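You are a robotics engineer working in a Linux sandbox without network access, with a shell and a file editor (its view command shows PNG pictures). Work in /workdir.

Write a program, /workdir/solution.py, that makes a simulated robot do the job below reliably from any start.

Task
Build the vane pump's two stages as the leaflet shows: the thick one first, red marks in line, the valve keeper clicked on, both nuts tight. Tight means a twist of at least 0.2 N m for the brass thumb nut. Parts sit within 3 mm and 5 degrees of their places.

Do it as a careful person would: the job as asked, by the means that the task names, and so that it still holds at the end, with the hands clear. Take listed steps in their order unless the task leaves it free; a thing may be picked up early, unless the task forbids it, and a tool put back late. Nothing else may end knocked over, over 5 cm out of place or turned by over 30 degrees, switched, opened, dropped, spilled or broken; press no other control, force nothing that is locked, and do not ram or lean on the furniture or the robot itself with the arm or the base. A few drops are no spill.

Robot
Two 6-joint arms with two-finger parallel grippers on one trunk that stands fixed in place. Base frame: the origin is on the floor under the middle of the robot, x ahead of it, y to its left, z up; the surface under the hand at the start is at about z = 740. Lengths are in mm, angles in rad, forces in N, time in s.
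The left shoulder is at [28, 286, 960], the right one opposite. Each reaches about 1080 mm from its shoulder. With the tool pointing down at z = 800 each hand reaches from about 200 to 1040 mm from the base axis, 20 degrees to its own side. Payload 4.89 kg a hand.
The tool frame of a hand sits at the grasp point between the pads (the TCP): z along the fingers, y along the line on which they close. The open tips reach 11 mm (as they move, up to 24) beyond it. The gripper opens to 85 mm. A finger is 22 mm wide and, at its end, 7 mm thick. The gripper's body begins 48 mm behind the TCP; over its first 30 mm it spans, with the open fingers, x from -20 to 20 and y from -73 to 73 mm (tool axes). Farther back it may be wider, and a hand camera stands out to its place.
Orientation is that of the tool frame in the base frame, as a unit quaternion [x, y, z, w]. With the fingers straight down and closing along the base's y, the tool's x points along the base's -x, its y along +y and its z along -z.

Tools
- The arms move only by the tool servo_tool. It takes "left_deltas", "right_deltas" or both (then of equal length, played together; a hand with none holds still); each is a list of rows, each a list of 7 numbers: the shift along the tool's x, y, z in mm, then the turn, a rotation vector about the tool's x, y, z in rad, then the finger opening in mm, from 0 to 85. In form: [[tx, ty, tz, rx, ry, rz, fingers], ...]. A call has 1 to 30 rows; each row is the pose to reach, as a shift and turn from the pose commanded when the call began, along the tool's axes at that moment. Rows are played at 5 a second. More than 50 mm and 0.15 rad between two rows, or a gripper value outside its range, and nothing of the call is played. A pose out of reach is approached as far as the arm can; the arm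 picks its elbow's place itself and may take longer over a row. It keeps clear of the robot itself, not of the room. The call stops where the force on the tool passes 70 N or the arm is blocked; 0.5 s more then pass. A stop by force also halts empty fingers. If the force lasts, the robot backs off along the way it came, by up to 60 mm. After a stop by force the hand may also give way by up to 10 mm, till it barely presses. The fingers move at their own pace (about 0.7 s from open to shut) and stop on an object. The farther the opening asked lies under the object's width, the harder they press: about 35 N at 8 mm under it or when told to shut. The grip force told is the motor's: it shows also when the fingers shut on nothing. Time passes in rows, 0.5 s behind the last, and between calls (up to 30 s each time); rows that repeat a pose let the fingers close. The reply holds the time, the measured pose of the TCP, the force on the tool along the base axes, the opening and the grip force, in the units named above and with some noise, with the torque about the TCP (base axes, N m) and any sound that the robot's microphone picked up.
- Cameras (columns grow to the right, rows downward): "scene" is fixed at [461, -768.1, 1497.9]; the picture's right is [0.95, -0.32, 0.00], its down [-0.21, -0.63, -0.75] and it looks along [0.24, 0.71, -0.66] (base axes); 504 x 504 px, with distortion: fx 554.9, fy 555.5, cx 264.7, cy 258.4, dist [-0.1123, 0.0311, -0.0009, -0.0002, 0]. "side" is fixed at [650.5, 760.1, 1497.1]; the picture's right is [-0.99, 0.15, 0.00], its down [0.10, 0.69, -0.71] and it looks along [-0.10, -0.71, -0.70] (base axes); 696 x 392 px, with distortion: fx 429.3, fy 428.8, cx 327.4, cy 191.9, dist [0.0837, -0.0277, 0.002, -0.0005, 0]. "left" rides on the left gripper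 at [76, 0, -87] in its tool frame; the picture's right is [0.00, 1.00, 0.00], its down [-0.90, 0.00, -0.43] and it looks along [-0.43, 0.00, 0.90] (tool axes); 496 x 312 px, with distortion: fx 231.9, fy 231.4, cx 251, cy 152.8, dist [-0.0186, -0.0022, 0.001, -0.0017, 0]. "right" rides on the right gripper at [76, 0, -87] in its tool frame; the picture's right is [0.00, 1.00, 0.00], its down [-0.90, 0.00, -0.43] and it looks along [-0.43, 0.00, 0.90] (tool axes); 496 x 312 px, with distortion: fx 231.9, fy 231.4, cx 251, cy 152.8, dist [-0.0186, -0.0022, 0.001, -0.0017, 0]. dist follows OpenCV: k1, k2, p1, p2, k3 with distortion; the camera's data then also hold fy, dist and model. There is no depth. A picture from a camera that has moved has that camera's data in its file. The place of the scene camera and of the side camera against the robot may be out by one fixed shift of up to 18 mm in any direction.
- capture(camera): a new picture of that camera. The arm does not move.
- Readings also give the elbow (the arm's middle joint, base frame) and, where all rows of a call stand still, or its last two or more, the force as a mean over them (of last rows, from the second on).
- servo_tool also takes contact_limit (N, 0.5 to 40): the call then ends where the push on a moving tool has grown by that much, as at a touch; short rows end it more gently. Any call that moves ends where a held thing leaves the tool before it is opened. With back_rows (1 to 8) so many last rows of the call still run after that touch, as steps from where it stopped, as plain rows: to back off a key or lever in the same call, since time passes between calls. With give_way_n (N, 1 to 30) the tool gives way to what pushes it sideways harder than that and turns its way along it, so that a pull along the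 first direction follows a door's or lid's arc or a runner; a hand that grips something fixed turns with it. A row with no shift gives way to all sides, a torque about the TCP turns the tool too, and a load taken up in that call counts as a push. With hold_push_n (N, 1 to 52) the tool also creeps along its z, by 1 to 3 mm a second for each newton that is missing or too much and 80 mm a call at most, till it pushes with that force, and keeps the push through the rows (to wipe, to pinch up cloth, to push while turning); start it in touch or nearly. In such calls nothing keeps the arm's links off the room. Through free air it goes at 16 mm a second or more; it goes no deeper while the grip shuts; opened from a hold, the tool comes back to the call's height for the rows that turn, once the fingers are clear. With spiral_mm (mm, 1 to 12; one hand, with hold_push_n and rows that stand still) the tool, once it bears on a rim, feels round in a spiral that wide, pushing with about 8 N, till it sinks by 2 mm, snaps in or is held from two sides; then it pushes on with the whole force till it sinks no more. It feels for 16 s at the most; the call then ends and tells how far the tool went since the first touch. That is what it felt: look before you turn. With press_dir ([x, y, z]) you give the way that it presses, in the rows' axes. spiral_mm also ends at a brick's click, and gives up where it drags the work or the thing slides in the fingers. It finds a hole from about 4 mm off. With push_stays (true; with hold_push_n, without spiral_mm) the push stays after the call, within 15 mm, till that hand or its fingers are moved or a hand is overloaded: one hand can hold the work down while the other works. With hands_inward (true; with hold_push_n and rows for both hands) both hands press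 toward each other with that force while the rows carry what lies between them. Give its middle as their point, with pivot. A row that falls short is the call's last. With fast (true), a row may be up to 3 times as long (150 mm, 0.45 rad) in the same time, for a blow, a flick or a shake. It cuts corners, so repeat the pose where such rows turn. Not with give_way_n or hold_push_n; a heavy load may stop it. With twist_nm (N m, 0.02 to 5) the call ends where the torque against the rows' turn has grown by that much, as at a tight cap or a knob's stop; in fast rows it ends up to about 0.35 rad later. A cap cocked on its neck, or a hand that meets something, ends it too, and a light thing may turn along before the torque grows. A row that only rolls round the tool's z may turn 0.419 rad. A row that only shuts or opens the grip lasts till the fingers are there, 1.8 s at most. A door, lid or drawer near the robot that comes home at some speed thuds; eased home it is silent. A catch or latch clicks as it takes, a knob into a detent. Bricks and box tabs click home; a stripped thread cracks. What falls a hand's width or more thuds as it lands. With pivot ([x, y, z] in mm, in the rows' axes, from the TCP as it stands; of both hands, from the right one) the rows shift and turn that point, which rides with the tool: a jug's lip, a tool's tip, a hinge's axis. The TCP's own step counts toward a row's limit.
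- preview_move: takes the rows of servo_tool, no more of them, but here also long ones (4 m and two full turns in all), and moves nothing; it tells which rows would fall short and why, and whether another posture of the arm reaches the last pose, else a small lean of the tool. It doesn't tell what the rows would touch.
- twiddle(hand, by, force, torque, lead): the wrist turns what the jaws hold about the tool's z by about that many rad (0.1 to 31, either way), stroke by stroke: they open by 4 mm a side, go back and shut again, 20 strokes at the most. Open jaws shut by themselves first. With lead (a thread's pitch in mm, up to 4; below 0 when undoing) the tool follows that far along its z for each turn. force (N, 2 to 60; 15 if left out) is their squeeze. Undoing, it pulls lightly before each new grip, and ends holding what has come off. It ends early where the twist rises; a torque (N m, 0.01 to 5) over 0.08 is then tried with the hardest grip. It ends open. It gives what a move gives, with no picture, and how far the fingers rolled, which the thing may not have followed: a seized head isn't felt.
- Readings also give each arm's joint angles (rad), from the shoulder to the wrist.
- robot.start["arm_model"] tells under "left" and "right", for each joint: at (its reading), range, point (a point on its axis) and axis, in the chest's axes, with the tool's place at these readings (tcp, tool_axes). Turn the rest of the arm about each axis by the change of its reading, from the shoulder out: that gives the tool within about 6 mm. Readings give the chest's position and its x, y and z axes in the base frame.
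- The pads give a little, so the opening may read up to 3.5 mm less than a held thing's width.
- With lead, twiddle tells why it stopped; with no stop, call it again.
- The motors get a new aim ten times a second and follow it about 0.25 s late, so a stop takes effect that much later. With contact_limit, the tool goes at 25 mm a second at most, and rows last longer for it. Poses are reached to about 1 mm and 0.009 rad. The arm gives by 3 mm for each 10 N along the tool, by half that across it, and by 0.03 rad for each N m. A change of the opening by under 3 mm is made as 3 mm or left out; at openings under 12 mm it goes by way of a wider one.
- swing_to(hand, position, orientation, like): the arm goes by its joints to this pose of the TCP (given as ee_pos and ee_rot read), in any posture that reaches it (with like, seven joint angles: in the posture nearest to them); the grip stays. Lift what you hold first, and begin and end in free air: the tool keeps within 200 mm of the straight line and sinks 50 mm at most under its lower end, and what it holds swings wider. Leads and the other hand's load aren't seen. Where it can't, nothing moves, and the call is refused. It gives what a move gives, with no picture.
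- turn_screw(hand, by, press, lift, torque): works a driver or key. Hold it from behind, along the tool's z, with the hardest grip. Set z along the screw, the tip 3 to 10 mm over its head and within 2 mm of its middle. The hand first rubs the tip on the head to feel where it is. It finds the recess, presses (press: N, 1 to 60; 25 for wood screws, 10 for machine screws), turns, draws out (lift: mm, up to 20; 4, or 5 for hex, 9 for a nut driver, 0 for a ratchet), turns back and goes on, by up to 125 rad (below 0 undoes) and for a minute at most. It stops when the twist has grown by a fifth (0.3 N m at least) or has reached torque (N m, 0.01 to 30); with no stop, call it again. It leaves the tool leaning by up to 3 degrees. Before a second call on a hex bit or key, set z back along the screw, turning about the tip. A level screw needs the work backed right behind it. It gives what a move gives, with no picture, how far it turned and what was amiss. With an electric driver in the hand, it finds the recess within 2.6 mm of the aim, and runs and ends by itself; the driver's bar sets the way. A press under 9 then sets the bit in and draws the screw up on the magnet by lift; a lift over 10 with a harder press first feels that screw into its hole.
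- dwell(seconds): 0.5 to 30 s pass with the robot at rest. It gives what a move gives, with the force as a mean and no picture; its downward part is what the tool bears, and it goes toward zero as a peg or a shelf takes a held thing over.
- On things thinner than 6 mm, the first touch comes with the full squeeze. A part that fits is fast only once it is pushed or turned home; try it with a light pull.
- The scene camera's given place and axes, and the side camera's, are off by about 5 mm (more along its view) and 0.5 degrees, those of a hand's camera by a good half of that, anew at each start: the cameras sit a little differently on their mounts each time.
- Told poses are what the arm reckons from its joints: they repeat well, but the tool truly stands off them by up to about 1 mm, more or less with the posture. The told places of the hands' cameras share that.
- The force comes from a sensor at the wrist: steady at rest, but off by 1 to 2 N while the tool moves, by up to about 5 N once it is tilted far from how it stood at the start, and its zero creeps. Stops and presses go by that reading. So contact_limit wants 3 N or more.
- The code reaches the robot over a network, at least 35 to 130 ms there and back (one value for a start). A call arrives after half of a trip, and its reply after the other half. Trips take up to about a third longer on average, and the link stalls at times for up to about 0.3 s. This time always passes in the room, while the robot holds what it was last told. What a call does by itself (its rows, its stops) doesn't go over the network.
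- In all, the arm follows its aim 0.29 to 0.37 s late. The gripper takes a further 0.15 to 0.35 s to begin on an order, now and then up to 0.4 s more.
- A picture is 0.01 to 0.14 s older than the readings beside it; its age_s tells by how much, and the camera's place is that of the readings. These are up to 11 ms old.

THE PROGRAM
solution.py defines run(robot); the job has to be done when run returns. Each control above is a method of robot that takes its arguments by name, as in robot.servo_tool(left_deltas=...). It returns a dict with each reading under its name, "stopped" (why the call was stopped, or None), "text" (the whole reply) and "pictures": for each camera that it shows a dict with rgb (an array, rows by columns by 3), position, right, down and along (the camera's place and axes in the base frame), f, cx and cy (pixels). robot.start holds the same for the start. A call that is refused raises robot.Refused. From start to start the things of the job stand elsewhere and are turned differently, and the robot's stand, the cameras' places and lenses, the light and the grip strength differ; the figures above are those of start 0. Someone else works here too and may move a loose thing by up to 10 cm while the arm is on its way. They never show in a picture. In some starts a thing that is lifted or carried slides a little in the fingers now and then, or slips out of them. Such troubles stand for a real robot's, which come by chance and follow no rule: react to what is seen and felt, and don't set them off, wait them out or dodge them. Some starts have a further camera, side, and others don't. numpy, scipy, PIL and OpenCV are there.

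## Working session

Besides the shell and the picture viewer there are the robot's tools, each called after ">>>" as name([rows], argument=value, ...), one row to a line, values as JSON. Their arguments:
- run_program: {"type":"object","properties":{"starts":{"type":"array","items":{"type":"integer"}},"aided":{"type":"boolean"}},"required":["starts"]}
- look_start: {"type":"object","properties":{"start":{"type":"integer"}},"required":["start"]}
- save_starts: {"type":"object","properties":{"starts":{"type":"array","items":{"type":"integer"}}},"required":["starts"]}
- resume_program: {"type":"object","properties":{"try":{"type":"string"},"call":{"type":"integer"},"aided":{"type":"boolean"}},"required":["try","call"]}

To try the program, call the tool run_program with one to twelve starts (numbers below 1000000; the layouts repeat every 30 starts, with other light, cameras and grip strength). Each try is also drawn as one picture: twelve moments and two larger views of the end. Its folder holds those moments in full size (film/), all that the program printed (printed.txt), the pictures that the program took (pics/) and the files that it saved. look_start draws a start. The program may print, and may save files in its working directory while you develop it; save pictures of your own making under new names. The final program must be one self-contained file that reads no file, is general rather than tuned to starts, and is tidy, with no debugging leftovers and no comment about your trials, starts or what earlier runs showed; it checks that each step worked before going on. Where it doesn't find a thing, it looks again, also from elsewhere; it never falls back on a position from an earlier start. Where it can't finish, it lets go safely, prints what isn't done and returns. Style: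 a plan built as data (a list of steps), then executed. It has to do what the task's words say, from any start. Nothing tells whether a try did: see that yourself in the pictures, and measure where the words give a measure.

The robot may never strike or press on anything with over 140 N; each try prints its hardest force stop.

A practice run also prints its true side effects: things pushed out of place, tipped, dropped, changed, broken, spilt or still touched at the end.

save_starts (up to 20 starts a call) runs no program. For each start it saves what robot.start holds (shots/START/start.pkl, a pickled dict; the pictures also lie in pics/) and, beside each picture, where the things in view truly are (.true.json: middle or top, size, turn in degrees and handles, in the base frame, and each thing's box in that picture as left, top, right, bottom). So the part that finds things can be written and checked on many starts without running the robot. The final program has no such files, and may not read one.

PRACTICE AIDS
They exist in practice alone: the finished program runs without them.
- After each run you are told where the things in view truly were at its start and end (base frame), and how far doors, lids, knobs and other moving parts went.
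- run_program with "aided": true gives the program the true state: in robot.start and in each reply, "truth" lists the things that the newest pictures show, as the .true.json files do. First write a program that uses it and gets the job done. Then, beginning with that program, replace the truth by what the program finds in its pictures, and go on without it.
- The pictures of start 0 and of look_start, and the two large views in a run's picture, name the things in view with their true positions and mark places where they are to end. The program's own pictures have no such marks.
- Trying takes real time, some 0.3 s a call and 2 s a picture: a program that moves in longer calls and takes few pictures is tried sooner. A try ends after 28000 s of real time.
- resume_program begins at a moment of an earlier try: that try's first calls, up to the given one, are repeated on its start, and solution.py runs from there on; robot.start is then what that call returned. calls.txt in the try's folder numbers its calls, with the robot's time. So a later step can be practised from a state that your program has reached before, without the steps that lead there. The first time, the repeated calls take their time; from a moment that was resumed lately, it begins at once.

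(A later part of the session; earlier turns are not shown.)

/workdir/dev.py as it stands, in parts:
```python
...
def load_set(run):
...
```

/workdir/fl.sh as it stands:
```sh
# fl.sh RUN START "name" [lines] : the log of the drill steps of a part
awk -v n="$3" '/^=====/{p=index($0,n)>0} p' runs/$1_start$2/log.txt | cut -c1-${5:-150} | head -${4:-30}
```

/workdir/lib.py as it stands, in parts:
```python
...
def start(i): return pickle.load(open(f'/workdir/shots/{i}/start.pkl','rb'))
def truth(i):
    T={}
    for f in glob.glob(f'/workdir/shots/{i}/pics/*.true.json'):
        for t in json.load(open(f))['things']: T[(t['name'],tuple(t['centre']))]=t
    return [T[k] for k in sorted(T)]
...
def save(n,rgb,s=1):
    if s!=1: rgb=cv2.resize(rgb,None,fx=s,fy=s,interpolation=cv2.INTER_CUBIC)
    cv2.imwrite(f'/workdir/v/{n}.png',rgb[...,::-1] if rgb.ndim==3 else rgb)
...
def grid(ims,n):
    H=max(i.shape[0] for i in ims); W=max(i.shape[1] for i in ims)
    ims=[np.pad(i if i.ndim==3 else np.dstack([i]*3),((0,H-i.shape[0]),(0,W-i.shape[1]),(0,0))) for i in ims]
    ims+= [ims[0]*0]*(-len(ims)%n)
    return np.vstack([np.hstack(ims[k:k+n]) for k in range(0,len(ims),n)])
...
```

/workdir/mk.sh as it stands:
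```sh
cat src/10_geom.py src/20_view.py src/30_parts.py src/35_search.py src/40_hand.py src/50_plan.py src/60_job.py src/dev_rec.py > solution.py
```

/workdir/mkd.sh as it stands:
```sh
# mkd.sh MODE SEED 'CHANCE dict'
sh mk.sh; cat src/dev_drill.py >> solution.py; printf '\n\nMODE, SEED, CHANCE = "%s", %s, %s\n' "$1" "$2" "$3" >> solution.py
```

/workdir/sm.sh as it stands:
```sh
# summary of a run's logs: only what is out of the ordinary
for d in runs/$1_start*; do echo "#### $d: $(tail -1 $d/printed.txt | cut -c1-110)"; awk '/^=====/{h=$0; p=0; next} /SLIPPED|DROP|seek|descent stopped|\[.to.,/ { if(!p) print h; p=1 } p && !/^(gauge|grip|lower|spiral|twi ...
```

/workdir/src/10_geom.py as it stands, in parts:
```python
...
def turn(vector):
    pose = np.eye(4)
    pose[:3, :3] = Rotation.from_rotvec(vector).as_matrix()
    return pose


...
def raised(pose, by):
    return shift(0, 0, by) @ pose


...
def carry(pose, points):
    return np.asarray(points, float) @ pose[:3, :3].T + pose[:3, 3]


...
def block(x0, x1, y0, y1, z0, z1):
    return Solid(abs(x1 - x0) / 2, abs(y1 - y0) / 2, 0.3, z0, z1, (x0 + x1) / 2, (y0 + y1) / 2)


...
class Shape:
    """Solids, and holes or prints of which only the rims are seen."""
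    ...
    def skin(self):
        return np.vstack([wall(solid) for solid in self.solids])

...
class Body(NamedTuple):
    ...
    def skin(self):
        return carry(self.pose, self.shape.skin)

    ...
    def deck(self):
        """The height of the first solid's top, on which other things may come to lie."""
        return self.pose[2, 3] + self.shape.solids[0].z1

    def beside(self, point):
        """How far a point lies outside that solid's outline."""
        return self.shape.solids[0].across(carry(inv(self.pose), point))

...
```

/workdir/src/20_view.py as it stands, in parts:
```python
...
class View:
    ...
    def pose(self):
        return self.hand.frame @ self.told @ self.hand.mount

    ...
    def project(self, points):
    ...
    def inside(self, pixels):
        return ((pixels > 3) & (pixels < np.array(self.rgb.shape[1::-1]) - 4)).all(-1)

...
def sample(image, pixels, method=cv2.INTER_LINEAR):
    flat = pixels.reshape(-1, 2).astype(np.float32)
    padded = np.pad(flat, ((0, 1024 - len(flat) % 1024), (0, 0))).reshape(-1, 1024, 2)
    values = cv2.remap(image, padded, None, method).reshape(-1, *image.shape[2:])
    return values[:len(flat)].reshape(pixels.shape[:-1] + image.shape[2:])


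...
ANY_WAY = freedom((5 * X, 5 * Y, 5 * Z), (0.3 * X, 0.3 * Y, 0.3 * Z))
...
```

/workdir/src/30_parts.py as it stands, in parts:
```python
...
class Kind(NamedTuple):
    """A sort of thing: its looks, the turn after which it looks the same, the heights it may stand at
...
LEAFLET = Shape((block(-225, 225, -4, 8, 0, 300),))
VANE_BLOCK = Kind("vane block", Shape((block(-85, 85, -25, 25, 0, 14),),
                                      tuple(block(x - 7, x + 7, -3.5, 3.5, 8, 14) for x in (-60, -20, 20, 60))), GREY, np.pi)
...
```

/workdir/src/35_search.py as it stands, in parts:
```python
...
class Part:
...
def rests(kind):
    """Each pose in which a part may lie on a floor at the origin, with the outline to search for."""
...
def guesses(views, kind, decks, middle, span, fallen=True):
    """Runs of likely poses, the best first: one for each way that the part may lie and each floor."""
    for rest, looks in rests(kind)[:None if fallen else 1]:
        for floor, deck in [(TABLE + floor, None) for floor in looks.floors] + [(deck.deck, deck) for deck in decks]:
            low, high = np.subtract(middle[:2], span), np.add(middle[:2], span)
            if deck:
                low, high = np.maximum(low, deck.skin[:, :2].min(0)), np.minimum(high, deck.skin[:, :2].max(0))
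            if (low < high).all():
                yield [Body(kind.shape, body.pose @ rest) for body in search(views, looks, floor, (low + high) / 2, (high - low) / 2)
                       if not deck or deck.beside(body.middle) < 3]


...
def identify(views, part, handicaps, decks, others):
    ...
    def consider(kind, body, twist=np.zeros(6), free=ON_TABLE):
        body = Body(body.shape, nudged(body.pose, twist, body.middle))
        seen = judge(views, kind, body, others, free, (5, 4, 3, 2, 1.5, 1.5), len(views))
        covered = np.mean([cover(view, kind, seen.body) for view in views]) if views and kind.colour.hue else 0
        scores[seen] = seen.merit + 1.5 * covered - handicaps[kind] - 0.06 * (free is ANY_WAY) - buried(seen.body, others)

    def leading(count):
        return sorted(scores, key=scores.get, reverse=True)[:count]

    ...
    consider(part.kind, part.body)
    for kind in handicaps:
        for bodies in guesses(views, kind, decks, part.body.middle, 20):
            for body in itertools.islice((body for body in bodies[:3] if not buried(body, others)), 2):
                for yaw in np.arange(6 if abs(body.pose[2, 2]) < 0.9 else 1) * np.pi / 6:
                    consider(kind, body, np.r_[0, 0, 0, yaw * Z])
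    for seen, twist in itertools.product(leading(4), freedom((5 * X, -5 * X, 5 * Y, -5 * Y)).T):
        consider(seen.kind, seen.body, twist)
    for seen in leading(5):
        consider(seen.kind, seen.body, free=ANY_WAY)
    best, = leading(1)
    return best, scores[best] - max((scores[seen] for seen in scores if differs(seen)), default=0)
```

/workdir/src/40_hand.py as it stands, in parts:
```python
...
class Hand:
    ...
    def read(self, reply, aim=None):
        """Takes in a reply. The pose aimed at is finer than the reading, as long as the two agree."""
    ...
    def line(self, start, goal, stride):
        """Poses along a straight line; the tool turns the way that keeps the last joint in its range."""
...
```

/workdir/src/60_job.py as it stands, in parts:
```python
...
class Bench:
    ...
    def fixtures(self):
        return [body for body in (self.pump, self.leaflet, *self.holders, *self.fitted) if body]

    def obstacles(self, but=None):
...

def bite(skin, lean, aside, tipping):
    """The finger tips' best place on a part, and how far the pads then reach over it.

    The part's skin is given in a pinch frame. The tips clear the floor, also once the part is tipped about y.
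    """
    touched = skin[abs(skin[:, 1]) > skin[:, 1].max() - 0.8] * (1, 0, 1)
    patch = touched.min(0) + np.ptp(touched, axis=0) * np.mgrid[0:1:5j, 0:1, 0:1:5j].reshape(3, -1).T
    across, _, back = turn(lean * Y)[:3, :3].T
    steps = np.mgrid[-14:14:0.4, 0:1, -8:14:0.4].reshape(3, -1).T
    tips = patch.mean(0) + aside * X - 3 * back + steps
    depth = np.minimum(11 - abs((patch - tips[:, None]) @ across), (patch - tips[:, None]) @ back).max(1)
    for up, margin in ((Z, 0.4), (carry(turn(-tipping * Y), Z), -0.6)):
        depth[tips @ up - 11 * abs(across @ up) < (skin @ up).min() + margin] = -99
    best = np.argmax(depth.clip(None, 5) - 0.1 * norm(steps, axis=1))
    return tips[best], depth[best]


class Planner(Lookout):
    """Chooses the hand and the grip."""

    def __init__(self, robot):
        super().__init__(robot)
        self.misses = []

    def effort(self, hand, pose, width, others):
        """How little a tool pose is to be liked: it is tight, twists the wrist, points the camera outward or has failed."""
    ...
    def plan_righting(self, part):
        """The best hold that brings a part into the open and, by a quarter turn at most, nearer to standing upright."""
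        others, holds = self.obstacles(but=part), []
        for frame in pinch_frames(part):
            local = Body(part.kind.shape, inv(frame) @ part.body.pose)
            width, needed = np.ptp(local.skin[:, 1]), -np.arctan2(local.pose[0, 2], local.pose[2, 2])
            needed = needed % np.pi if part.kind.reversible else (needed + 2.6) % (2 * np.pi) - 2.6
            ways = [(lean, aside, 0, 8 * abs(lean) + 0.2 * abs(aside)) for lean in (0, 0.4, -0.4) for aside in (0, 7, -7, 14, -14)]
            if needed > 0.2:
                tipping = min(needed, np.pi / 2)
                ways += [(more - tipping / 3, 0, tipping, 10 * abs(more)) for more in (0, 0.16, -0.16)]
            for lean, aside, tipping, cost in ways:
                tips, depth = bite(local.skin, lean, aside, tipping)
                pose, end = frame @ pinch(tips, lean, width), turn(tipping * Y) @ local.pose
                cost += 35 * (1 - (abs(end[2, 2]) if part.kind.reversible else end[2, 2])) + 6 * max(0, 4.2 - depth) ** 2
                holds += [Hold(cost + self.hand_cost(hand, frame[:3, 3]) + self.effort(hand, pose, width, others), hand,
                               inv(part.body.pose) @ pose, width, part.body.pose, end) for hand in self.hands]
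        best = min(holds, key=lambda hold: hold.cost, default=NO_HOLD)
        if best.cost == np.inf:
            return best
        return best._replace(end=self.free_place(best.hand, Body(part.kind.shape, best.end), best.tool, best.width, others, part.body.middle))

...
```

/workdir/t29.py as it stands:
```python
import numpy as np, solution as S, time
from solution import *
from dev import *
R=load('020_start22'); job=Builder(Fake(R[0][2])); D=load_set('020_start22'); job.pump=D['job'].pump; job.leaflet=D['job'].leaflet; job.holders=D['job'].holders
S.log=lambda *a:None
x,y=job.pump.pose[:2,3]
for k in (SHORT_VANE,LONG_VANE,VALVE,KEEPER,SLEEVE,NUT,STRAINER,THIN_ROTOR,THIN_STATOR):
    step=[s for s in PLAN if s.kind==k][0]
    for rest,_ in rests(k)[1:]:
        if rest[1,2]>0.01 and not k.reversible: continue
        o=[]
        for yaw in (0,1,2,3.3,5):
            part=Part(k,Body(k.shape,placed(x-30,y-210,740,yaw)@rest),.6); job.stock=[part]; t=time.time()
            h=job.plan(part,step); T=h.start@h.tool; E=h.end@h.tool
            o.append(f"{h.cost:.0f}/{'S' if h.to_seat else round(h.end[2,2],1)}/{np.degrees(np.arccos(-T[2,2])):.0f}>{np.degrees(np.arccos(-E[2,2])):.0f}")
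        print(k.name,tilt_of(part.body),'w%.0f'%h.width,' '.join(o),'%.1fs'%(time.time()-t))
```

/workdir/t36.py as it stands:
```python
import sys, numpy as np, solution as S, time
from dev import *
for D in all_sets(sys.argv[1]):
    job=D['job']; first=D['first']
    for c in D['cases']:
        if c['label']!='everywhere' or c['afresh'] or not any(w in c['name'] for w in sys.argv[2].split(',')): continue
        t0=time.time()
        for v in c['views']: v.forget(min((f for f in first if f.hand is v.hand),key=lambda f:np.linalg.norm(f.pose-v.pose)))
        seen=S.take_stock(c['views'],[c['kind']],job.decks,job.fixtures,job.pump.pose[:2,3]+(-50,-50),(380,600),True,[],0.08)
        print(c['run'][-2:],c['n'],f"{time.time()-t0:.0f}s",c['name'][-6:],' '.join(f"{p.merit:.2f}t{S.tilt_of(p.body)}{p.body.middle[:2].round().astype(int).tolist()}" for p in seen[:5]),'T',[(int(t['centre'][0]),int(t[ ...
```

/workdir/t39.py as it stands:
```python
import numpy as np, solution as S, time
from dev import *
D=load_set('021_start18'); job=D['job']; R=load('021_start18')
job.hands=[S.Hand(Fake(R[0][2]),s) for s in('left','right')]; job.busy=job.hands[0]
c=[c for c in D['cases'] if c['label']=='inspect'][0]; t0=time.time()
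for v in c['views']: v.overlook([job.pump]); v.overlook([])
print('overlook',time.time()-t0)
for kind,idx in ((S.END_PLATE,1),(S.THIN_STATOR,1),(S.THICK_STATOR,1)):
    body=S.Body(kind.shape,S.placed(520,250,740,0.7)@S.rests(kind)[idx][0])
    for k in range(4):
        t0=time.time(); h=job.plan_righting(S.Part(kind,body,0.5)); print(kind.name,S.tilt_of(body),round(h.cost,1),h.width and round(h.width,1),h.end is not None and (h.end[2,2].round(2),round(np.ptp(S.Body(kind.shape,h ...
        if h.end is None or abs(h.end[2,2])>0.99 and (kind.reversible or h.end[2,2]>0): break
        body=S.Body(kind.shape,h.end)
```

```bash
cd /workdir && python - <<'E'
p='src/60_job.py'; s=open(p).read()
old=s[s.index("def bite("):s.index("class Planner(")]
s=s.replace(old,'''def bite(skin, up, lean, aside, tipping):
    """The finger tips' best place on a part, and how far the pads then reach over it.

    The part's skin and the way up are given in a pinch frame. The tips clear the floor, also once the part is tipped about y.
    """
    half = skin[:, 1].max()
    touched = skin[abs(skin[:, 1]) > half - 0.8] * (1, 0, 1)
    patch = touched.min(0) + np.ptp(touched, axis=0) * np.mgrid[0:1:5j, 0:1, 0:1:5j].reshape(3, -1).T
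    across, _, back = turn(lean * Y)[:3, :3].T
    steps = np.mgrid[-24:24:0.4, 0:1, -8:24:0.4].reshape(3, -1).T
    tips = patch.mean(0) + aside * X - 3 * back + steps
    depth = np.minimum(11 - abs((patch - tips[:, None]) @ across), (patch - tips[:, None]) @ back).max(1)
    for way, margin in ((up, 0.4), (carry(turn(-tipping * Y), Z), -0.6)):
        lowest = tips @ way - 11 * abs(across @ way) - (half + 7) * abs(way[1])
        depth[lowest < (skin @ way).min() + margin] = -99
    best = np.argmax(depth.clip(None, 5) - 0.1 * norm(steps, axis=1))
    return tips[best], depth[best]


''')
s=s.replace("bite(local.skin, lean, aside, tipping)","bite(local.skin, frame[2, :3], lean, aside, tipping)")
s=s.replace('''            ways = [(lean, aside, 0, 8 * abs(lean)''','''            if abs(local.pose[1, 2]) > 0.9:
                needed = np.pi / 2 * (part.kind.shape.radius > 40)
            ways = [(lean, aside, 0, 8 * abs(lean)''')
s=s.replace("ways += [(more - tipping / 3, 0, tipping, 10 * abs(more)) for more","ways += [(more - tipping / 3, 0, tipping, 10 * abs(more) - 5) for more")
open(p,'w').write(s)
E
sh mk.sh; python t39.py; python t29.py 2>&1 | cut -c1-120 | tail -32
```

```text
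overlook 0.07728457450866699
end plate 158 29.7 58.0 (np.float64(-0.0), 92) 0.4
end plate 90 -4.3 58.0 (np.float64(1.0), 30) 0.9
thin stator 90 29.7 18.0 (np.float64(-0.0), 92) 0.4
thin stator 90 -5.3 58.0 (np.float64(-1.0), 18) 1.0
thick stator 90 29.7 26.0 (np.float64(-0.0), 92) 0.4
thick stator 90 -5.3 58.0 (np.float64(-1.0), 26) 0.5
short vane 90 w12 2/1.0/30>60 1/-1.0/30>60 2/-1.0/30>60 2/1.0/30>60 2/1.0/30>60 1.5s
short vane 90 w5 -4/-1.0/30>60 -4/-1.0/30>60 -4/1.0/30>60 -4/1.0/30>60 -4/-1.0/30>60 1.7s
long vane 90 w12 2/1.0/30>60 1/-1.0/30>60 1/-1.0/30>60 1/1.0/30>60 1/1.0/30>60 1.1s
long vane 90 w5 -4/-1.0/30>60 -4/-1.0/30>60 -4/1.0/30>60 -4/1.0/30>60 -4/-1.0/30>60 1.0s
exhaust valve 111 w19 -1/0.9/30>60 -0/0.9/30>60 2/0.9/30>60 -2/0.9/30>60 -2/0.9/30>60 1.4s
exhaust valve 180 w19 31/-0.0/30>60 31/-0.0/30>60 31/-0.0/30>60 31/-0.0/30>60 31/-0.0/30>60 3.2s
valve keeper 90 w14 -2/1.0/21>69 -1/1.0/21>69 2/1.0/21>69 -2/1.0/21>69 -3/1.0/21>69 1.3s
valve keeper 180 w14 31/-0.0/30>60 31/-0.0/30>60 31/-0.0/30>60 31/-0.0/30>60 31/-0.0/30>60 3.3s
spacer sleeve 90 w14 -3/1.0/30>60 -4/-1.0/30>60 -4/-1.0/30>60 -4/1.0/30>60 -4/1.0/30>60 1.1s
thumb nut 38 w26 1/S/38>0 1/S/38>0 1/S/38>0 1/S/38>0 3/S/38>0 0.1s
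thumb nut 90 w26 -3/1.0/30>60 -2/1.0/30>60 -0/1.0/30>60 -4/1.0/30>60 -4/1.0/30>60 1.5s
thumb nut 180 w26 31/-0.0/30>60 31/-0.0/30>60 31/-0.0/30>60 31/-0.0/30>60 31/-0.0/30>60 2.8s
inlet strainer 82 w22 -3/1.0/27>55 -2/1.0/27>55 -0/1.0/27>55 -4/1.0/27>55 -4/1.0/27>55 1.0s
inlet strainer 180 w22 31/-0.0/30>60 31/-0.0/30>60 31/-0.0/30>60 31/-0.0/30>60 31/-0.0/30>60 3.3s
thin rotor 90 w36 -4/-1.0/30>60 -4/-1.0/30>60 -4/-1.0/30>60 -4/1.0/30>60 -4/1.0/30>60 1.5s
thin rotor 90 w36 -4/-1.0/30>60 -4/-1.0/30>60 -4/1.0/30>60 -4/1.0/30>60 -4/-1.0/30>60 1.4s
thin stator 90 w18 31/0.0/30>60 31/-0.0/30>60 31/-0.0/30>60 31/-0.0/30>60 31/-0.0/30>60 0.6s
```

```bash
cd /workdir && sh mkd.sh B 2 '{k.name: 0.45 if k.shape.radius > 15 or "long" in k.name else 0.2 for k in KINDS}' && python -c "import solution" && cp -r src old/src_023
```

```text
(no output)
```

>>> run_program(starts=[15,25,29,1,2,3], aided=true)

```text
start 15: the program ran to its end; ended at 1125 s after 592 calls; force stops 0; side effects: none; picture: runs/023_start15/film.png
truly, at the start (base frame, mm): thick stator middle [674.0, 220.0, 753.0], turned 115.0 degrees; thick rotor middle [602.0, 463.0, 753.0], turned -125.0 degrees; long vane middle [427.0, 24.0, 761.0], turned -94.0 degrees; long vane middle [424.0, -16.0, 761.0], turned -94.0 degrees; thin stator middle [464.0, 321.0, 749.0], turned 133.0 degrees; thin rotor middle [522.0, 515.0, 749.0], turned 135.0 degrees; short vane middle [579.0, -45.0, 749.0], turned -178.0 degrees; short vane middle [363.0, -140.0, 749.0], turned -154.0 degrees; black middle plate middle [419.0, 128.0, 745.0], turned 24.0 degrees; silver end plate middle [403.0, 453.0, 755.0], turned -143.0 degrees; exhaust valve middle [662.0, 50.0, 745.0], turned 52.0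 degrees; inlet strainer middle [348.0, -103.0, 755.0], turned -21.0 degrees; blue oil baffle middle [677.0, -148.0, 756.0], turned -107.0 degrees; spacer sleeve middle [424.0, 211.0, 753.0], turned -134.0 degrees; spacer sleeve middle [557.0, -258.0, 753.0], turned 118.0 degrees; valve keeper middle [501.0, -62.0, 746.0], turned 138.0 degrees
truly, at the end (base frame, mm): thick stator middle [570.0, 120.0, 781.0], turned -90.0 degrees; thick rotor middle [574.0, 120.0, 781.0], turned 90.0 degrees; long vane middle [574.0, 106.0, 781.0], turned 90.0 degrees; long vane middle [574.0, 134.0, 781.0], turned -90.0 degrees; thin stator middle [464.0, 321.0, 749.0], turned 133.0 degrees; thin rotor middle [522.0, 515.0, 749.0], turned 135.0 degrees; short vane middle [579.0, -45.0, 749.0], turned -178.0 degrees; short vane middle [363.0, -140.0, 749.0], turned -154.0 degrees; black middle plate middle [459.0, -50.0, 756.0], turned 35.0 degrees; silver end plate middle [403.0, 453.0, 755.0], turned -143.0 degrees; exhaust valve middle [662.0, 50.0, 745.0], turned 52.0 degrees; inlet strainer middle [348.0, -103.0, 755.0], turned -21.0 degrees; blue oil baffle middle [677.0, -148.0, 756.0], turned -107.0 degrees; spacer sleeve middle [424.0, 211.0, 753.0], turned -134.0 degrees; spacer sleeve middle [557.0, -258.0, 753.0], turned 118.0 degrees; valve keeper middle [515.0, -87.0, 746.0], turned 132.0 degrees
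Stopped: no middle plate was found. Not fitted: middle plate, thin stator, thin rotor, short vane, short vane, end plate, exhaust valve, valve keeper, spacer sleeve, spacer sleeve, oil baffle, thumb nut, thumb nut, inlet strainer.

start 25: the program ran to its end; ended at 2407 s after 1194 calls; force stops 0; side effects: none; picture: runs/023_start25/film.png
truly, at the start (base frame, mm): thick stator middle [670.0, 182.0, 753.0], turned -45.0 degrees; thick rotor middle [659.0, 283.0, 753.0], turned 18.0 degrees; long vane middle [426.0, -113.0, 761.0], turned -76.0 degrees; long vane middle [436.0, -152.0, 761.0], turned -76.0 degrees; thin stator middle [546.0, 264.0, 749.0], turned -11.0 degrees; thin rotor middle [551.0, 367.0, 749.0], turned 115.0 degrees; short vane middle [567.0, -379.0, 749.0], turned -155.0 degrees; short vane middle [355.0, -243.0, 749.0], turned 120.0 degrees; black middle plate middle [434.0, 372.0, 745.0], turned -127.0 degrees; silver end plate middle [413.0, 146.0, 755.0], turned -34.0 degrees; exhaust valve middle [446.0, -13.0, 745.0], turned -103.0 degrees; inlet strainer middle [372.0, -35.0, 755.0], turned 151.0 degrees; blue oil baffle middle [608.0, -200.0, 756.0], turned -108.0 degrees; spacer sleeve middle [422.0, -315.0, 753.0], turned -48.0 degrees; spacer sleeve middle [402.0, 34.0, 753.0], turned -170.0 degrees; valve keeper middle [536.0, -101.0, 746.0], turned -172.0 degrees
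truly, at the end (base frame, mm): thick stator middle [570.0, 70.0, 781.0], turned -90.0 degrees; thick rotor middle [573.0, 70.0, 781.0], turned -91.0 degrees; long vane middle [574.0, 85.0, 781.0], turned 90.0 degrees; long vane middle [573.0, 56.0, 781.0], turned 86.0 degrees; thin stator middle [570.0, 70.0, 813.0], turned -90.0 degrees; thin rotor middle [574.0, 70.0, 813.0], turned -91.0 degrees; short vane middle [573.0, 55.0, 813.0], turned -90.0 degrees; short vane middle [574.0, 84.0, 813.0], turned -91.0 degrees; black middle plate middle [570.0, 70.0, 799.0], turned -89.0 degrees; silver end plate middle [569.0, 71.0, 837.0], turned -90.0 degrees; exhaust valve middle [553.0, 71.0, 839.0], turned -9.0 degrees; inlet strainer middle [569.0, -13.0, 765.0], turned -119.0 degrees; blue oil baffle middle [570.0, 70.0, 862.0], turned 90.0 degrees; spacer sleeve middle [570.0, 106.0, 847.0], turned -97.0 degrees; spacer sleeve middle [569.0, 34.0, 847.0], turned -111.0 degrees; valve keeper middle [553.0, 71.0, 851.0], turned -112.0 degrees
The pump is built.

start 29: the program ran to its end; ended at 1713 s after 819 calls; force stops 0; side effects: none; picture: runs/023_start29/film.png
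truly, at the start (base frame, mm): thick stator middle [712.0, 276.0, 753.0], turned -103.0 degrees; thick rotor middle [531.0, 234.0, 753.0], turned 7.0 degrees; long vane middle [517.0, -15.0, 761.0], turned -107.0 degrees; long vane middle [505.0, -53.0, 761.0], turned -107.0 degrees; thin stator middle [785.0, 153.0, 749.0], turned -102.0 degrees; thin rotor middle [455.0, 171.0, 749.0], turned -22.0 degrees; short vane middle [529.0, 152.0, 749.0], turned 85.0 degrees; short vane middle [593.0, -198.0, 749.0], turned -32.0 degrees; black middle plate middle [510.0, 327.0, 745.0], turned -107.0 degrees; silver end plate middle [522.0, 463.0, 755.0], turned -26.0 degrees; exhaust valve middle [623.0, -297.0, 745.0], turned 46.0 degrees; inlet strainer middle [668.0, -335.0, 755.0], turned -20.0 degrees; blue oil baffle middle [686.0, -171.0, 756.0], turned -50.0 degrees; spacer sleeve middle [761.0, -195.0, 753.0], turned -73.0 degrees; spacer sleeve middle [499.0, -230.0, 753.0], turned 82.0 degrees; valve keeper middle [538.0, 61.0, 746.0], turned -63.0 degrees
truly, at the end (base frame, mm): thick stator middle [670.0, 120.0, 781.0], turned -90.0 degrees; thick rotor middle [674.0, 120.0, 781.0], turned -90.0 degrees; long vane middle [674.0, 134.0, 781.0], turned 91.0 degrees; long vane middle [674.0, 105.0, 781.0], turned -90.0 degrees; thin stator middle [671.0, 120.0, 813.0], turned -90.0 degrees; thin rotor middle [674.0, 120.0, 813.0], turned 91.0 degrees; short vane middle [673.0, 135.0, 813.0], turned 90.0 degrees; short vane middle [674.0, 105.0, 813.0], turned 91.0 degrees; black middle plate middle [670.0, 119.0, 799.0], turned -90.0 degrees; silver end plate middle [669.0, 120.0, 837.0], turned -90.0 degrees; exhaust valve middle [653.0, 120.0, 839.0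], turned 167.0 degrees; inlet strainer middle [670.0, 38.0, 765.0], turned 69.0 degrees; blue oil baffle middle [670.0, 119.0, 862.0], turned 90.0 degrees; spacer sleeve middle [669.0, 156.0, 847.0], turned -42.0 degrees; spacer sleeve middle [670.0, 85.0, 847.0], turned 142.0 degrees; valve keeper middle [653.0, 120.0, 851.0], turned -63.0 degrees
The pump is built.

start 1: the program ran to its end; ended at 2160 s after 1004 calls; force stops 0; side effects: none; picture: runs/023_start1/film.png
truly, at the start (base frame, mm): thick stator middle [521.0, 80.0, 753.0], turned -138.0 degrees; thick rotor middle [670.0, 363.0, 753.0], turned -107.0 degrees; long vane middle [586.0, -237.0, 761.0], turned -98.0 degrees; long vane middle [580.0, -277.0, 761.0], turned -98.0 degrees; thin stator middle [791.0, 375.0, 749.0], turned -9.0 degrees; thin rotor middle [807.0, 120.0, 749.0], turned -11.0 degrees; short vane middle [586.0, -429.0, 749.0], turned -133.0 degrees; short vane middle [640.0, -98.0, 759.0], turned 170.0 degrees; black middle plate middle [565.0, 301.0, 745.0], turned -105.0 degrees; silver end plate middle [743.0, 207.0, 755.0], turned -163.0 degrees; exhaust valve middle [813.0, -156.0, 745.0], turned 43.0 degrees; inlet strainer middle [656.0, -243.0, 755.0], turned -133.0 degrees; blue oil baffle middle [745.0, -244.0, 756.0], turned -84.0 degrees; spacer sleeve middle [754.0, -111.0, 753.0], turned -63.0 degrees; spacer sleeve middle [489.0, -16.0, 753.0], turned 29.0 degrees; valve keeper middle [671.0, -165.0, 746.0], turned 98.0 degrees
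truly, at the end (base frame, mm): thick stator middle [671.0, 20.0, 781.0], turned -90.0 degrees; thick rotor middle [673.0, 20.0, 781.0], turned 90.0 degrees; long vane middle [673.0, 34.0, 781.0], turned 90.0 degrees; long vane middle [673.0, 5.0, 781.0], turned 88.0 degrees; thin stator middle [670.0, 20.0, 813.0], turned -90.0 degrees; thin rotor middle [673.0, 20.0, 813.0], turned -90.0 degrees; short vane middle [674.0, 5.0, 813.0], turned -90.0 degrees; short vane middle [673.0, 35.0, 813.0], turned -91.0 degrees; black middle plate middle [670.0, 19.0, 799.0], turned -90.0 degrees; silver end plate middle [670.0, 20.0, 837.0], turned -90.0 degrees; exhaust valve middle [654.0, 20.0, 839.0], turned 114.0 degrees; inlet strainer middle [670.0, -61.0, 765.0], turned 93.0 degrees; blue oil baffle middle [670.0, 19.0, 862.0], turned 90.0 degrees; spacer sleeve middle [669.0, -16.0, 847.0], turned -67.0 degrees; spacer sleeve middle [669.0, 56.0, 847.0], turned 24.0 degrees; valve keeper middle [654.0, 20.0, 851.0], turned 123.0 degrees
The pump is built.

start 2: the program ran to its end; ended at 2791 s after 1301 calls; force stops 0; side effects: none; picture: runs/023_start2/film.png
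truly, at the start (base frame, mm): thick stator middle [723.0, 300.0, 753.0], turned -45.0 degrees; thick rotor middle [619.0, 172.0, 753.0], turned -92.0 degrees; long vane middle [592.0, 8.0, 761.0], turned -108.0 degrees; long vane middle [579.0, -30.0, 761.0], turned -108.0 degrees; thin stator middle [556.0, 448.0, 749.0], turned -164.0 degrees; thin rotor middle [909.0, 398.0, 749.0], turned 112.0 degrees; short vane middle [547.0, 109.0, 749.0], turned 21.0 degrees; short vane middle [831.0, -79.0, 749.0], turned -31.0 degrees; black middle plate middle [563.0, 311.0, 745.0], turned -57.0 degrees; silver end plate middle [682.0, 474.0, 755.0], turned -162.0 degrees; exhaust valve middle [615.0, 116.0, 745.0], turned -155.0 degrees; inlet strainer middle [829.0, 8.0, 755.0], turned -97.0 degrees; blue oil baffle middle [787.0, -175.0, 756.0], turned -74.0 degrees; spacer sleeve middle [541.0, 203.0, 753.0], turned 118.0 degrees; spacer sleeve middle [754.0, -70.0, 753.0], turned -104.0 degrees; valve keeper middle [719.0, -274.0, 746.0], turned -105.0 degrees
truly, at the end (base frame, mm): thick stator middle [720.0, 120.0, 781.0], turned -90.0 degrees; thick rotor middle [724.0, 120.0, 781.0], turned 90.0 degrees; thin stator middle [720.0, 120.0, 813.0], turned -90.0 degrees; thin rotor middle [723.0, 120.0, 813.0], turned 90.0 degrees; black middle plate middle [721.0, 121.0, 799.0], turned -90.0 degrees; silver end plate middle [719.0, 120.0, 837.0], turned -90.0 degrees; exhaust valve middle [703.0, 120.0, 839.0], turned 144.0 degrees; inlet strainer middle [720.0, 39.0, 765.0], turned -38.0 degrees; blue oil baffle middle [720.0, 119.0, 862.0], turned 90.0 degrees; spacer sleeve middle [720.0, 84.0, 847.0], turned 88.0 degrees; spacer sleeve middle [719.0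, 156.0, 847.0], turned 99.0 degrees; valve keeper middle [703.0, 120.0, 851.0], turned -75.0 degrees; brass thumb nut middle [720.0, 156.0, 872.0], turned -10.0 degrees; brass thumb nut middle [720.0, 84.0, 872.0], turned 3.0 degrees; red vial middle [610.0, -450.0, 777.0], turned -90.0 degrees; blue vial middle [610.0, -400.0, 777.0], turned -90.0 degrees
The pump is built.

start 3: the program ran to its end; ended at 2206 s after 1033 calls; force stops 0; side effects: none; picture: runs/023_start3/film.png
truly, at the start (base frame, mm): thick stator middle [558.0, 277.0, 753.0], turned -138.0 degrees; thick rotor middle [462.0, 152.0, 753.0], turned 92.0 degrees; long vane middle [530.0, -133.0, 761.0], turned -90.0 degrees; long vane middle [530.0, -173.0, 761.0], turned -90.0 degrees; thin stator middle [590.0, 412.0, 749.0], turned -156.0 degrees; thin rotor middle [509.0, 1.0, 749.0], turned 61.0 degrees; short vane middle [488.0, -64.0, 749.0], turned 4.0 degrees; short vane middle [618.0, -371.0, 749.0], turned -169.0 degrees; black middle plate middle [434.0, 311.0, 745.0], turned 153.0 degrees; silver end plate middle [756.0, 341.0, 755.0], turned 159.0 degrees; exhaust valve middle [655.0, -269.0, 745.0], turned 172.0 degrees; inlet strainer middle [588.0, -98.0, 755.0], turned 42.0 degrees; blue oil baffle middle [658.0, -153.0, 756.0], turned -81.0 degrees; spacer sleeve middle [403.0, 23.0, 753.0], turned -25.0 degrees; spacer sleeve middle [717.0, -53.0, 753.0], turned -87.0 degrees; valve keeper middle [570.0, -358.0, 746.0], turned 42.0 degrees
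truly, at the end (base frame, mm): thick stator middle [620.0, 71.0, 781.0], turned -90.0 degrees; thick rotor middle [624.0, 70.0, 781.0], turned -90.0 degrees; long vane middle [624.0, 86.0, 781.0], turned 90.0 degrees; long vane middle [624.0, 56.0, 781.0], turned 90.0 degrees; thin stator middle [620.0, 69.0, 813.0], turned -90.0 degrees; thin rotor middle [623.0, 70.0, 813.0], turned 89.0 degrees; short vane middle [624.0, 55.0, 813.0], turned 90.0 degrees; short vane middle [624.0, 84.0, 813.0], turned -91.0 degrees; black middle plate middle [620.0, 70.0, 799.0], turned -90.0 degrees; silver end plate middle [619.0, 70.0, 837.0], turned -90.0 degrees; exhaust valve middle [603.0, 70.0, 839.0], turned -98.0 degrees; inlet strainer middle [620.0, -12.0, 765.0], turned 133.0 degrees; blue oil baffle middle [620.0, 69.0, 862.0], turned 90.0 degrees; spacer sleeve middle [620.0, 34.0, 847.0], turned 6.0 degrees; spacer sleeve middle [620.0, 107.0, 847.0], turned -87.0 degrees; valve keeper middle [603.0, 70.0, 851.0], turned 104.0 degrees
The pump is built.
```

```bash
cd /workdir && python - <<'E'
from lib import *
import collections
c=collections.defaultdict(list)
for i in range(30):
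    for t in truth(i):
        if not any(w in t['name'] for w in ('stator','rotor','vane','plate','valve','strainer','baffle','sleeve')): c[t['name']].append((i,t['centre'],t.get('size')))
for k,v in c.items(): print(k,len(v),v[:4])
ims=[start(i)['pictures']['scene']['rgb'][60:480] for i in (2,3,15,25,29,1)]
save('film',grid(ims,3))
E
sh fl.sh 023 15 "middle plate" 200 175 | tail -n +6 | head -14
```

```text
gauge [-0.2, -0.0, 0.4] [-0.0, 0.3, 0.3] 0.73 TRUE [-0.3, -0.8, -0.6] yaw 0 tilt 0
DROP row 16 of 20 tilt 0.0
SLIPPED [569.1, 120.9, 912.7]
placed 2 [1.1, 0.8, -5.0] 0.17 TRUE [-110.9, -170.5, -43.0] yaw 125 tilt 14
placed 5 [0.3, -0.3, 0.2] 0.09 TRUE [-110.9, -170.5, -43.0] yaw 125 tilt 14
seek False [[[460.0, -50.9, 745.1], 0.25, 0]] ['TRUE', [[[459.0, -50.0, 756.0], 14]]]
inspect middle plate 0.0 0 [460.0, -50.9, 745.1] lead 0.0 TRUE [-1.0, 0.9, 10.9] yaw -4 tilt 14
seek False [] ['TRUE', [[[459.0, -50.0, 756.0], 14]]]
seek True [[[460.7, -49.1, 744.9], 0.25, 0]] ['TRUE', [[[459.0, -50.0, 756.0], 14]]]
inspect middle plate 0.0 0 [460.7, -49.1, 744.9] lead 0.0 TRUE [-1.7, -0.9, 11.1] yaw 178 tilt 14
```

View /workdir/v/film.png

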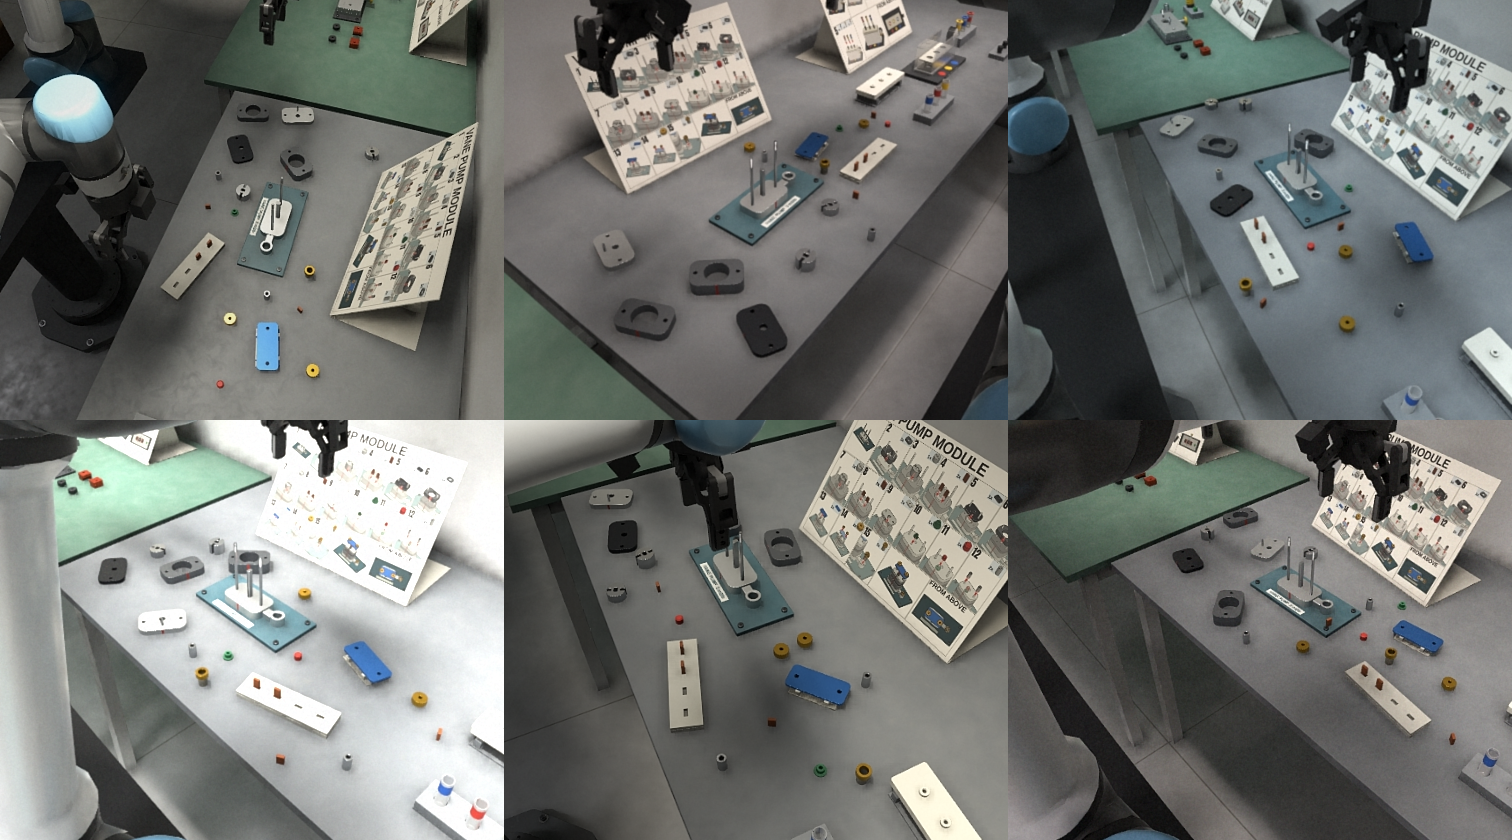

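```bash
cd /workdir && sh mk.sh && cat > t40.py <<'E'
import numpy as np, solution as S, cv2
from dev import *
ims=[]
for run in ('021_start15','021_start18','021_start21'):
    D=load_set(run); job=D['job']; p=job.pump.pose[:3,3]
    xs=np.arange(330,-380,-1.5); ys=np.arange(-300,-720,-1.5); G=np.stack(np.meshgrid(p[0]+xs,p[1]+ys,[740.],indexing='ij'),-1)[:,:,0]
    best=np.full(G.shape[:2],1e9); im=np.zeros((*G.shape[:2],3),np.uint8)
    for v in D['first']:
        px=v.project(G); ok=v.inside(px)&(S.sample(v.open_sight,px)>0.9); d=np.where(ok,np.linalg.norm(G-v.eye,axis=2),1e9)
        m=d<best; im[m]=S.sample(v.rgb,px)[m]; best=np.minimum(best,d)
    im=np.clip(im*(120/np.median(im[im>0])),0,255).astype(np.uint8)
    for y in (-400,-450,-500,-550): c=int((-300-y)/1.5); cv2.line(im,(c,0),(c,999),(255,0,0),1); cv2.putText(im,str(y),(c-16,12),0,.35,(255,255,0),1)
    for x in (200,100,0,-100,-200,-300): r=int((330-x)/1.5); cv2.line(im,(0,r),(20,r),(255,0,0),1); cv2.putText(im,str(x),(0,r-2),0,.35,(255,255,0),1)
    ims.append(im)
save('film',grid(ims,3),1.4)
E
python t40.py
```

```text
(no output)
```

View /workdir/v/film.png

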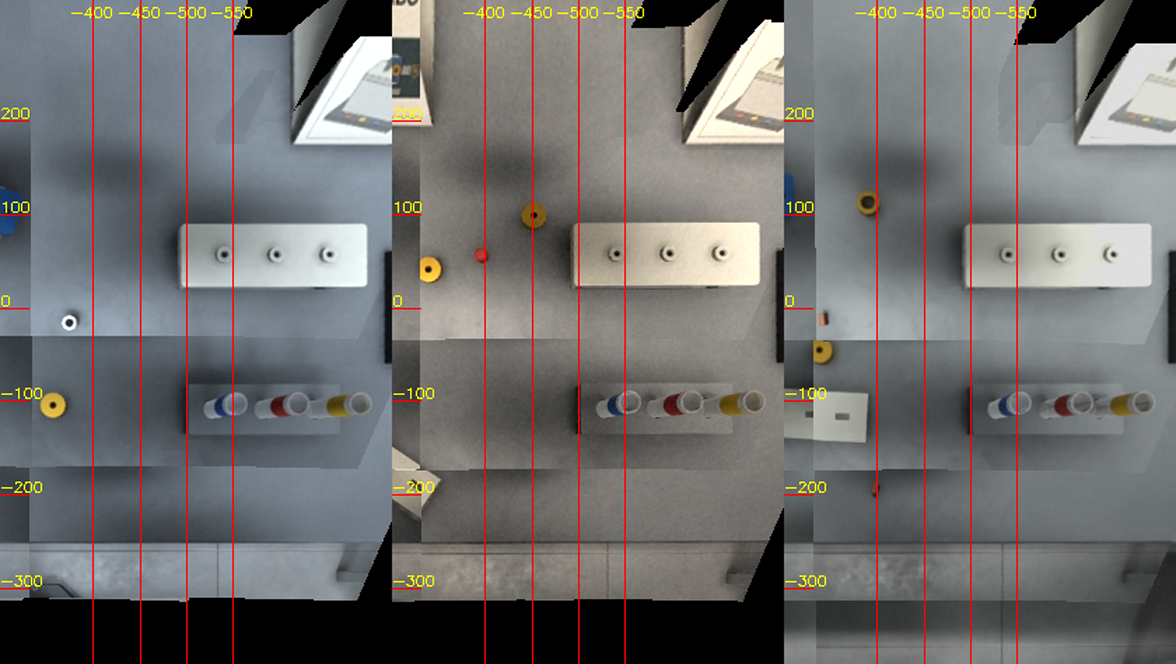

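```bash
cd /workdir && python - <<'E'
p='src/30_parts.py'; s=open(p).read()
s=s.replace('''VANE_BLOCK = Kind(''','''NEXT_WORKPLACE = Shape((block(488, 700, -250, 300, 0, 45), block(506, 700, -250, 300, 45, 72)))
VANE_BLOCK = Kind(''')
open(p,'w').write(s)
p='src/60_job.py'; s=open(p).read()
s=s.replace('''        return [body for body in (self.pump, self.leaflet, *self.holders, *self.fitted) if body]
''','''        if not self.pump:
            return []
        return [self.pump, self.leaflet, Body(NEXT_WORKPLACE, self.pump.pose), *self.holders, *self.fitted]
''')
open(p,'w').write(s)
p='src/35_search.py'; s=open(p).read()
s=s.replace('''    for rest, looks in rests(kind)[:None if fallen else 1]:
''','''    overhang = 0.6 * kind.shape.radius * fallen
    for rest, looks in rests(kind)[:None if fallen else 1]:
''')
s=s.replace("low, high = np.maximum(low, deck.skin[:, :2].min(0)), np.minimum(high, deck.skin[:, :2].max(0))","low = np.maximum(low, deck.skin[:, :2].min(0) - overhang)\n                high = np.minimum(high, deck.skin[:, :2].max(0) + overhang)")
s=s.replace("if not deck or deck.beside(body.middle) < 3]","if not deck or deck.beside(body.middle) < overhang]")
s=s.replace('''    for seen in leading(5):
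        consider(seen.kind, seen.body, free=ANY_WAY)
''','''    for seen in leading(5):
        consider(seen.kind, seen.body, free=ANY_WAY)
    for seen, rise in itertools.product(leading(2), (-6, 0, 6)):
        consider(seen.kind, Body(seen.kind.shape, raised(seen.body.pose, rise)), free=ANY_WAY)
''')
open(p,'w').write(s)
E
sh mk.sh; python mkset.py 023 >/dev/null; python t36.py 023_start15 middle;  sh sm.sh 023 150 400 | grep -c . ; sh sm.sh 023 150 400 | grep -v "^hover\|^hold\|^placed\|^down\|^DROP" | awk '/^####/{print} /^=====/{h=$0; n=0} /^SLIPPED/{s++} /^inspect/{n++; if(n==4) print h} /NO HOLD|descent|seek True/{print "   ",h,$0}' | cut -c1-170
```

```text
15 499 6s  plate 0.37t0[458, -49] 0.16t0[577, 128] T [(459, -50, 14)]
15 530 6s  plate 0.36t0[459, -50] 0.16t0[577, 128] T [(459, -50, 14)]
425
#### runs/023_start1: The pump is built.
    ===== long vane call 216 seek True [[[643.1, -98.9, 752.7], 0.5, 90], [[616.3, -159.0, 742.6], 0.31, 90]] ['TRUE', [[[643.0, -99.0, 752.0], 90], [[673.0, 5.0, 781.0],
#### runs/023_start15: Stopped: no middle plate was found. Not fitted: middle plate, thin stator, thin rotor, short vane, short vane,
    ===== long vane call 255 seek True [[[424.0, -16.0, 760.5], 0.57, 0]] ['TRUE', [[[574.0, 106.0, 781.0], 0], [[424.0, -16.0, 761.0], 0]]]
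===== long vane call 255
    ===== middle plate call 465 seek True [[[460.7, -49.1, 744.9], 0.25, 0]] ['TRUE', [[[459.0, -50.0, 756.0], 14]]]
#### runs/023_start2: The pump is built.
    ===== thick rotor call 161 NO HOLD
===== thick rotor call 161
    ===== thick rotor call 161 NO HOLD
    ===== thick rotor call 161 seek True [[[618.7, 172.8, 752.7], 0.59, 0], [[597.9, -504.2, 757.9], 0.32, 90]] ['TRUE', [[[619.0, 172.0, 753.0], 0]]]
#### runs/023_start25: The pump is built.
    ===== middle plate call 271 descent stopped [0.3, -0.8, 5.9] [0.4, 0.2, 0.0]
    ===== middle plate call 271 descent stopped [0.2, 0.3, 11.0] [-1.4, -0.6, 2.4]
    ===== middle plate call 271 descent stopped [0.3, -0.6, 4.8] [0.8, 0.2, 0.5]
===== middle plate call 271
    ===== middle plate call 271 descent stopped [0.9, -0.1, 10.8] [-1.7, -0.5, 2.0]
    ===== middle plate call 271 descent stopped [0.5, -0.0, 10.9] [-1.1, -0.4, 2.5]
    ===== middle plate call 271 NO HOLD
    ===== middle plate call 271 seek True [[[470.6, 290.1, 745.6], 0.64, 0]] ['TRUE', [[[470.0, 290.0, 745.0], 0]]]
    ===== middle plate call 271 descent stopped [0.2, -0.2, 4.4] [-0.3, 0.3, 0.0]
    ===== middle plate call 271 descent stopped [0.0, 0.1, 10.7] [-0.5, -0.1, 0.3]
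#### runs/023_start29: The pump is built.
    ===== thin rotor call 350 NO HOLD
#### runs/023_start3: The pump is built.
```

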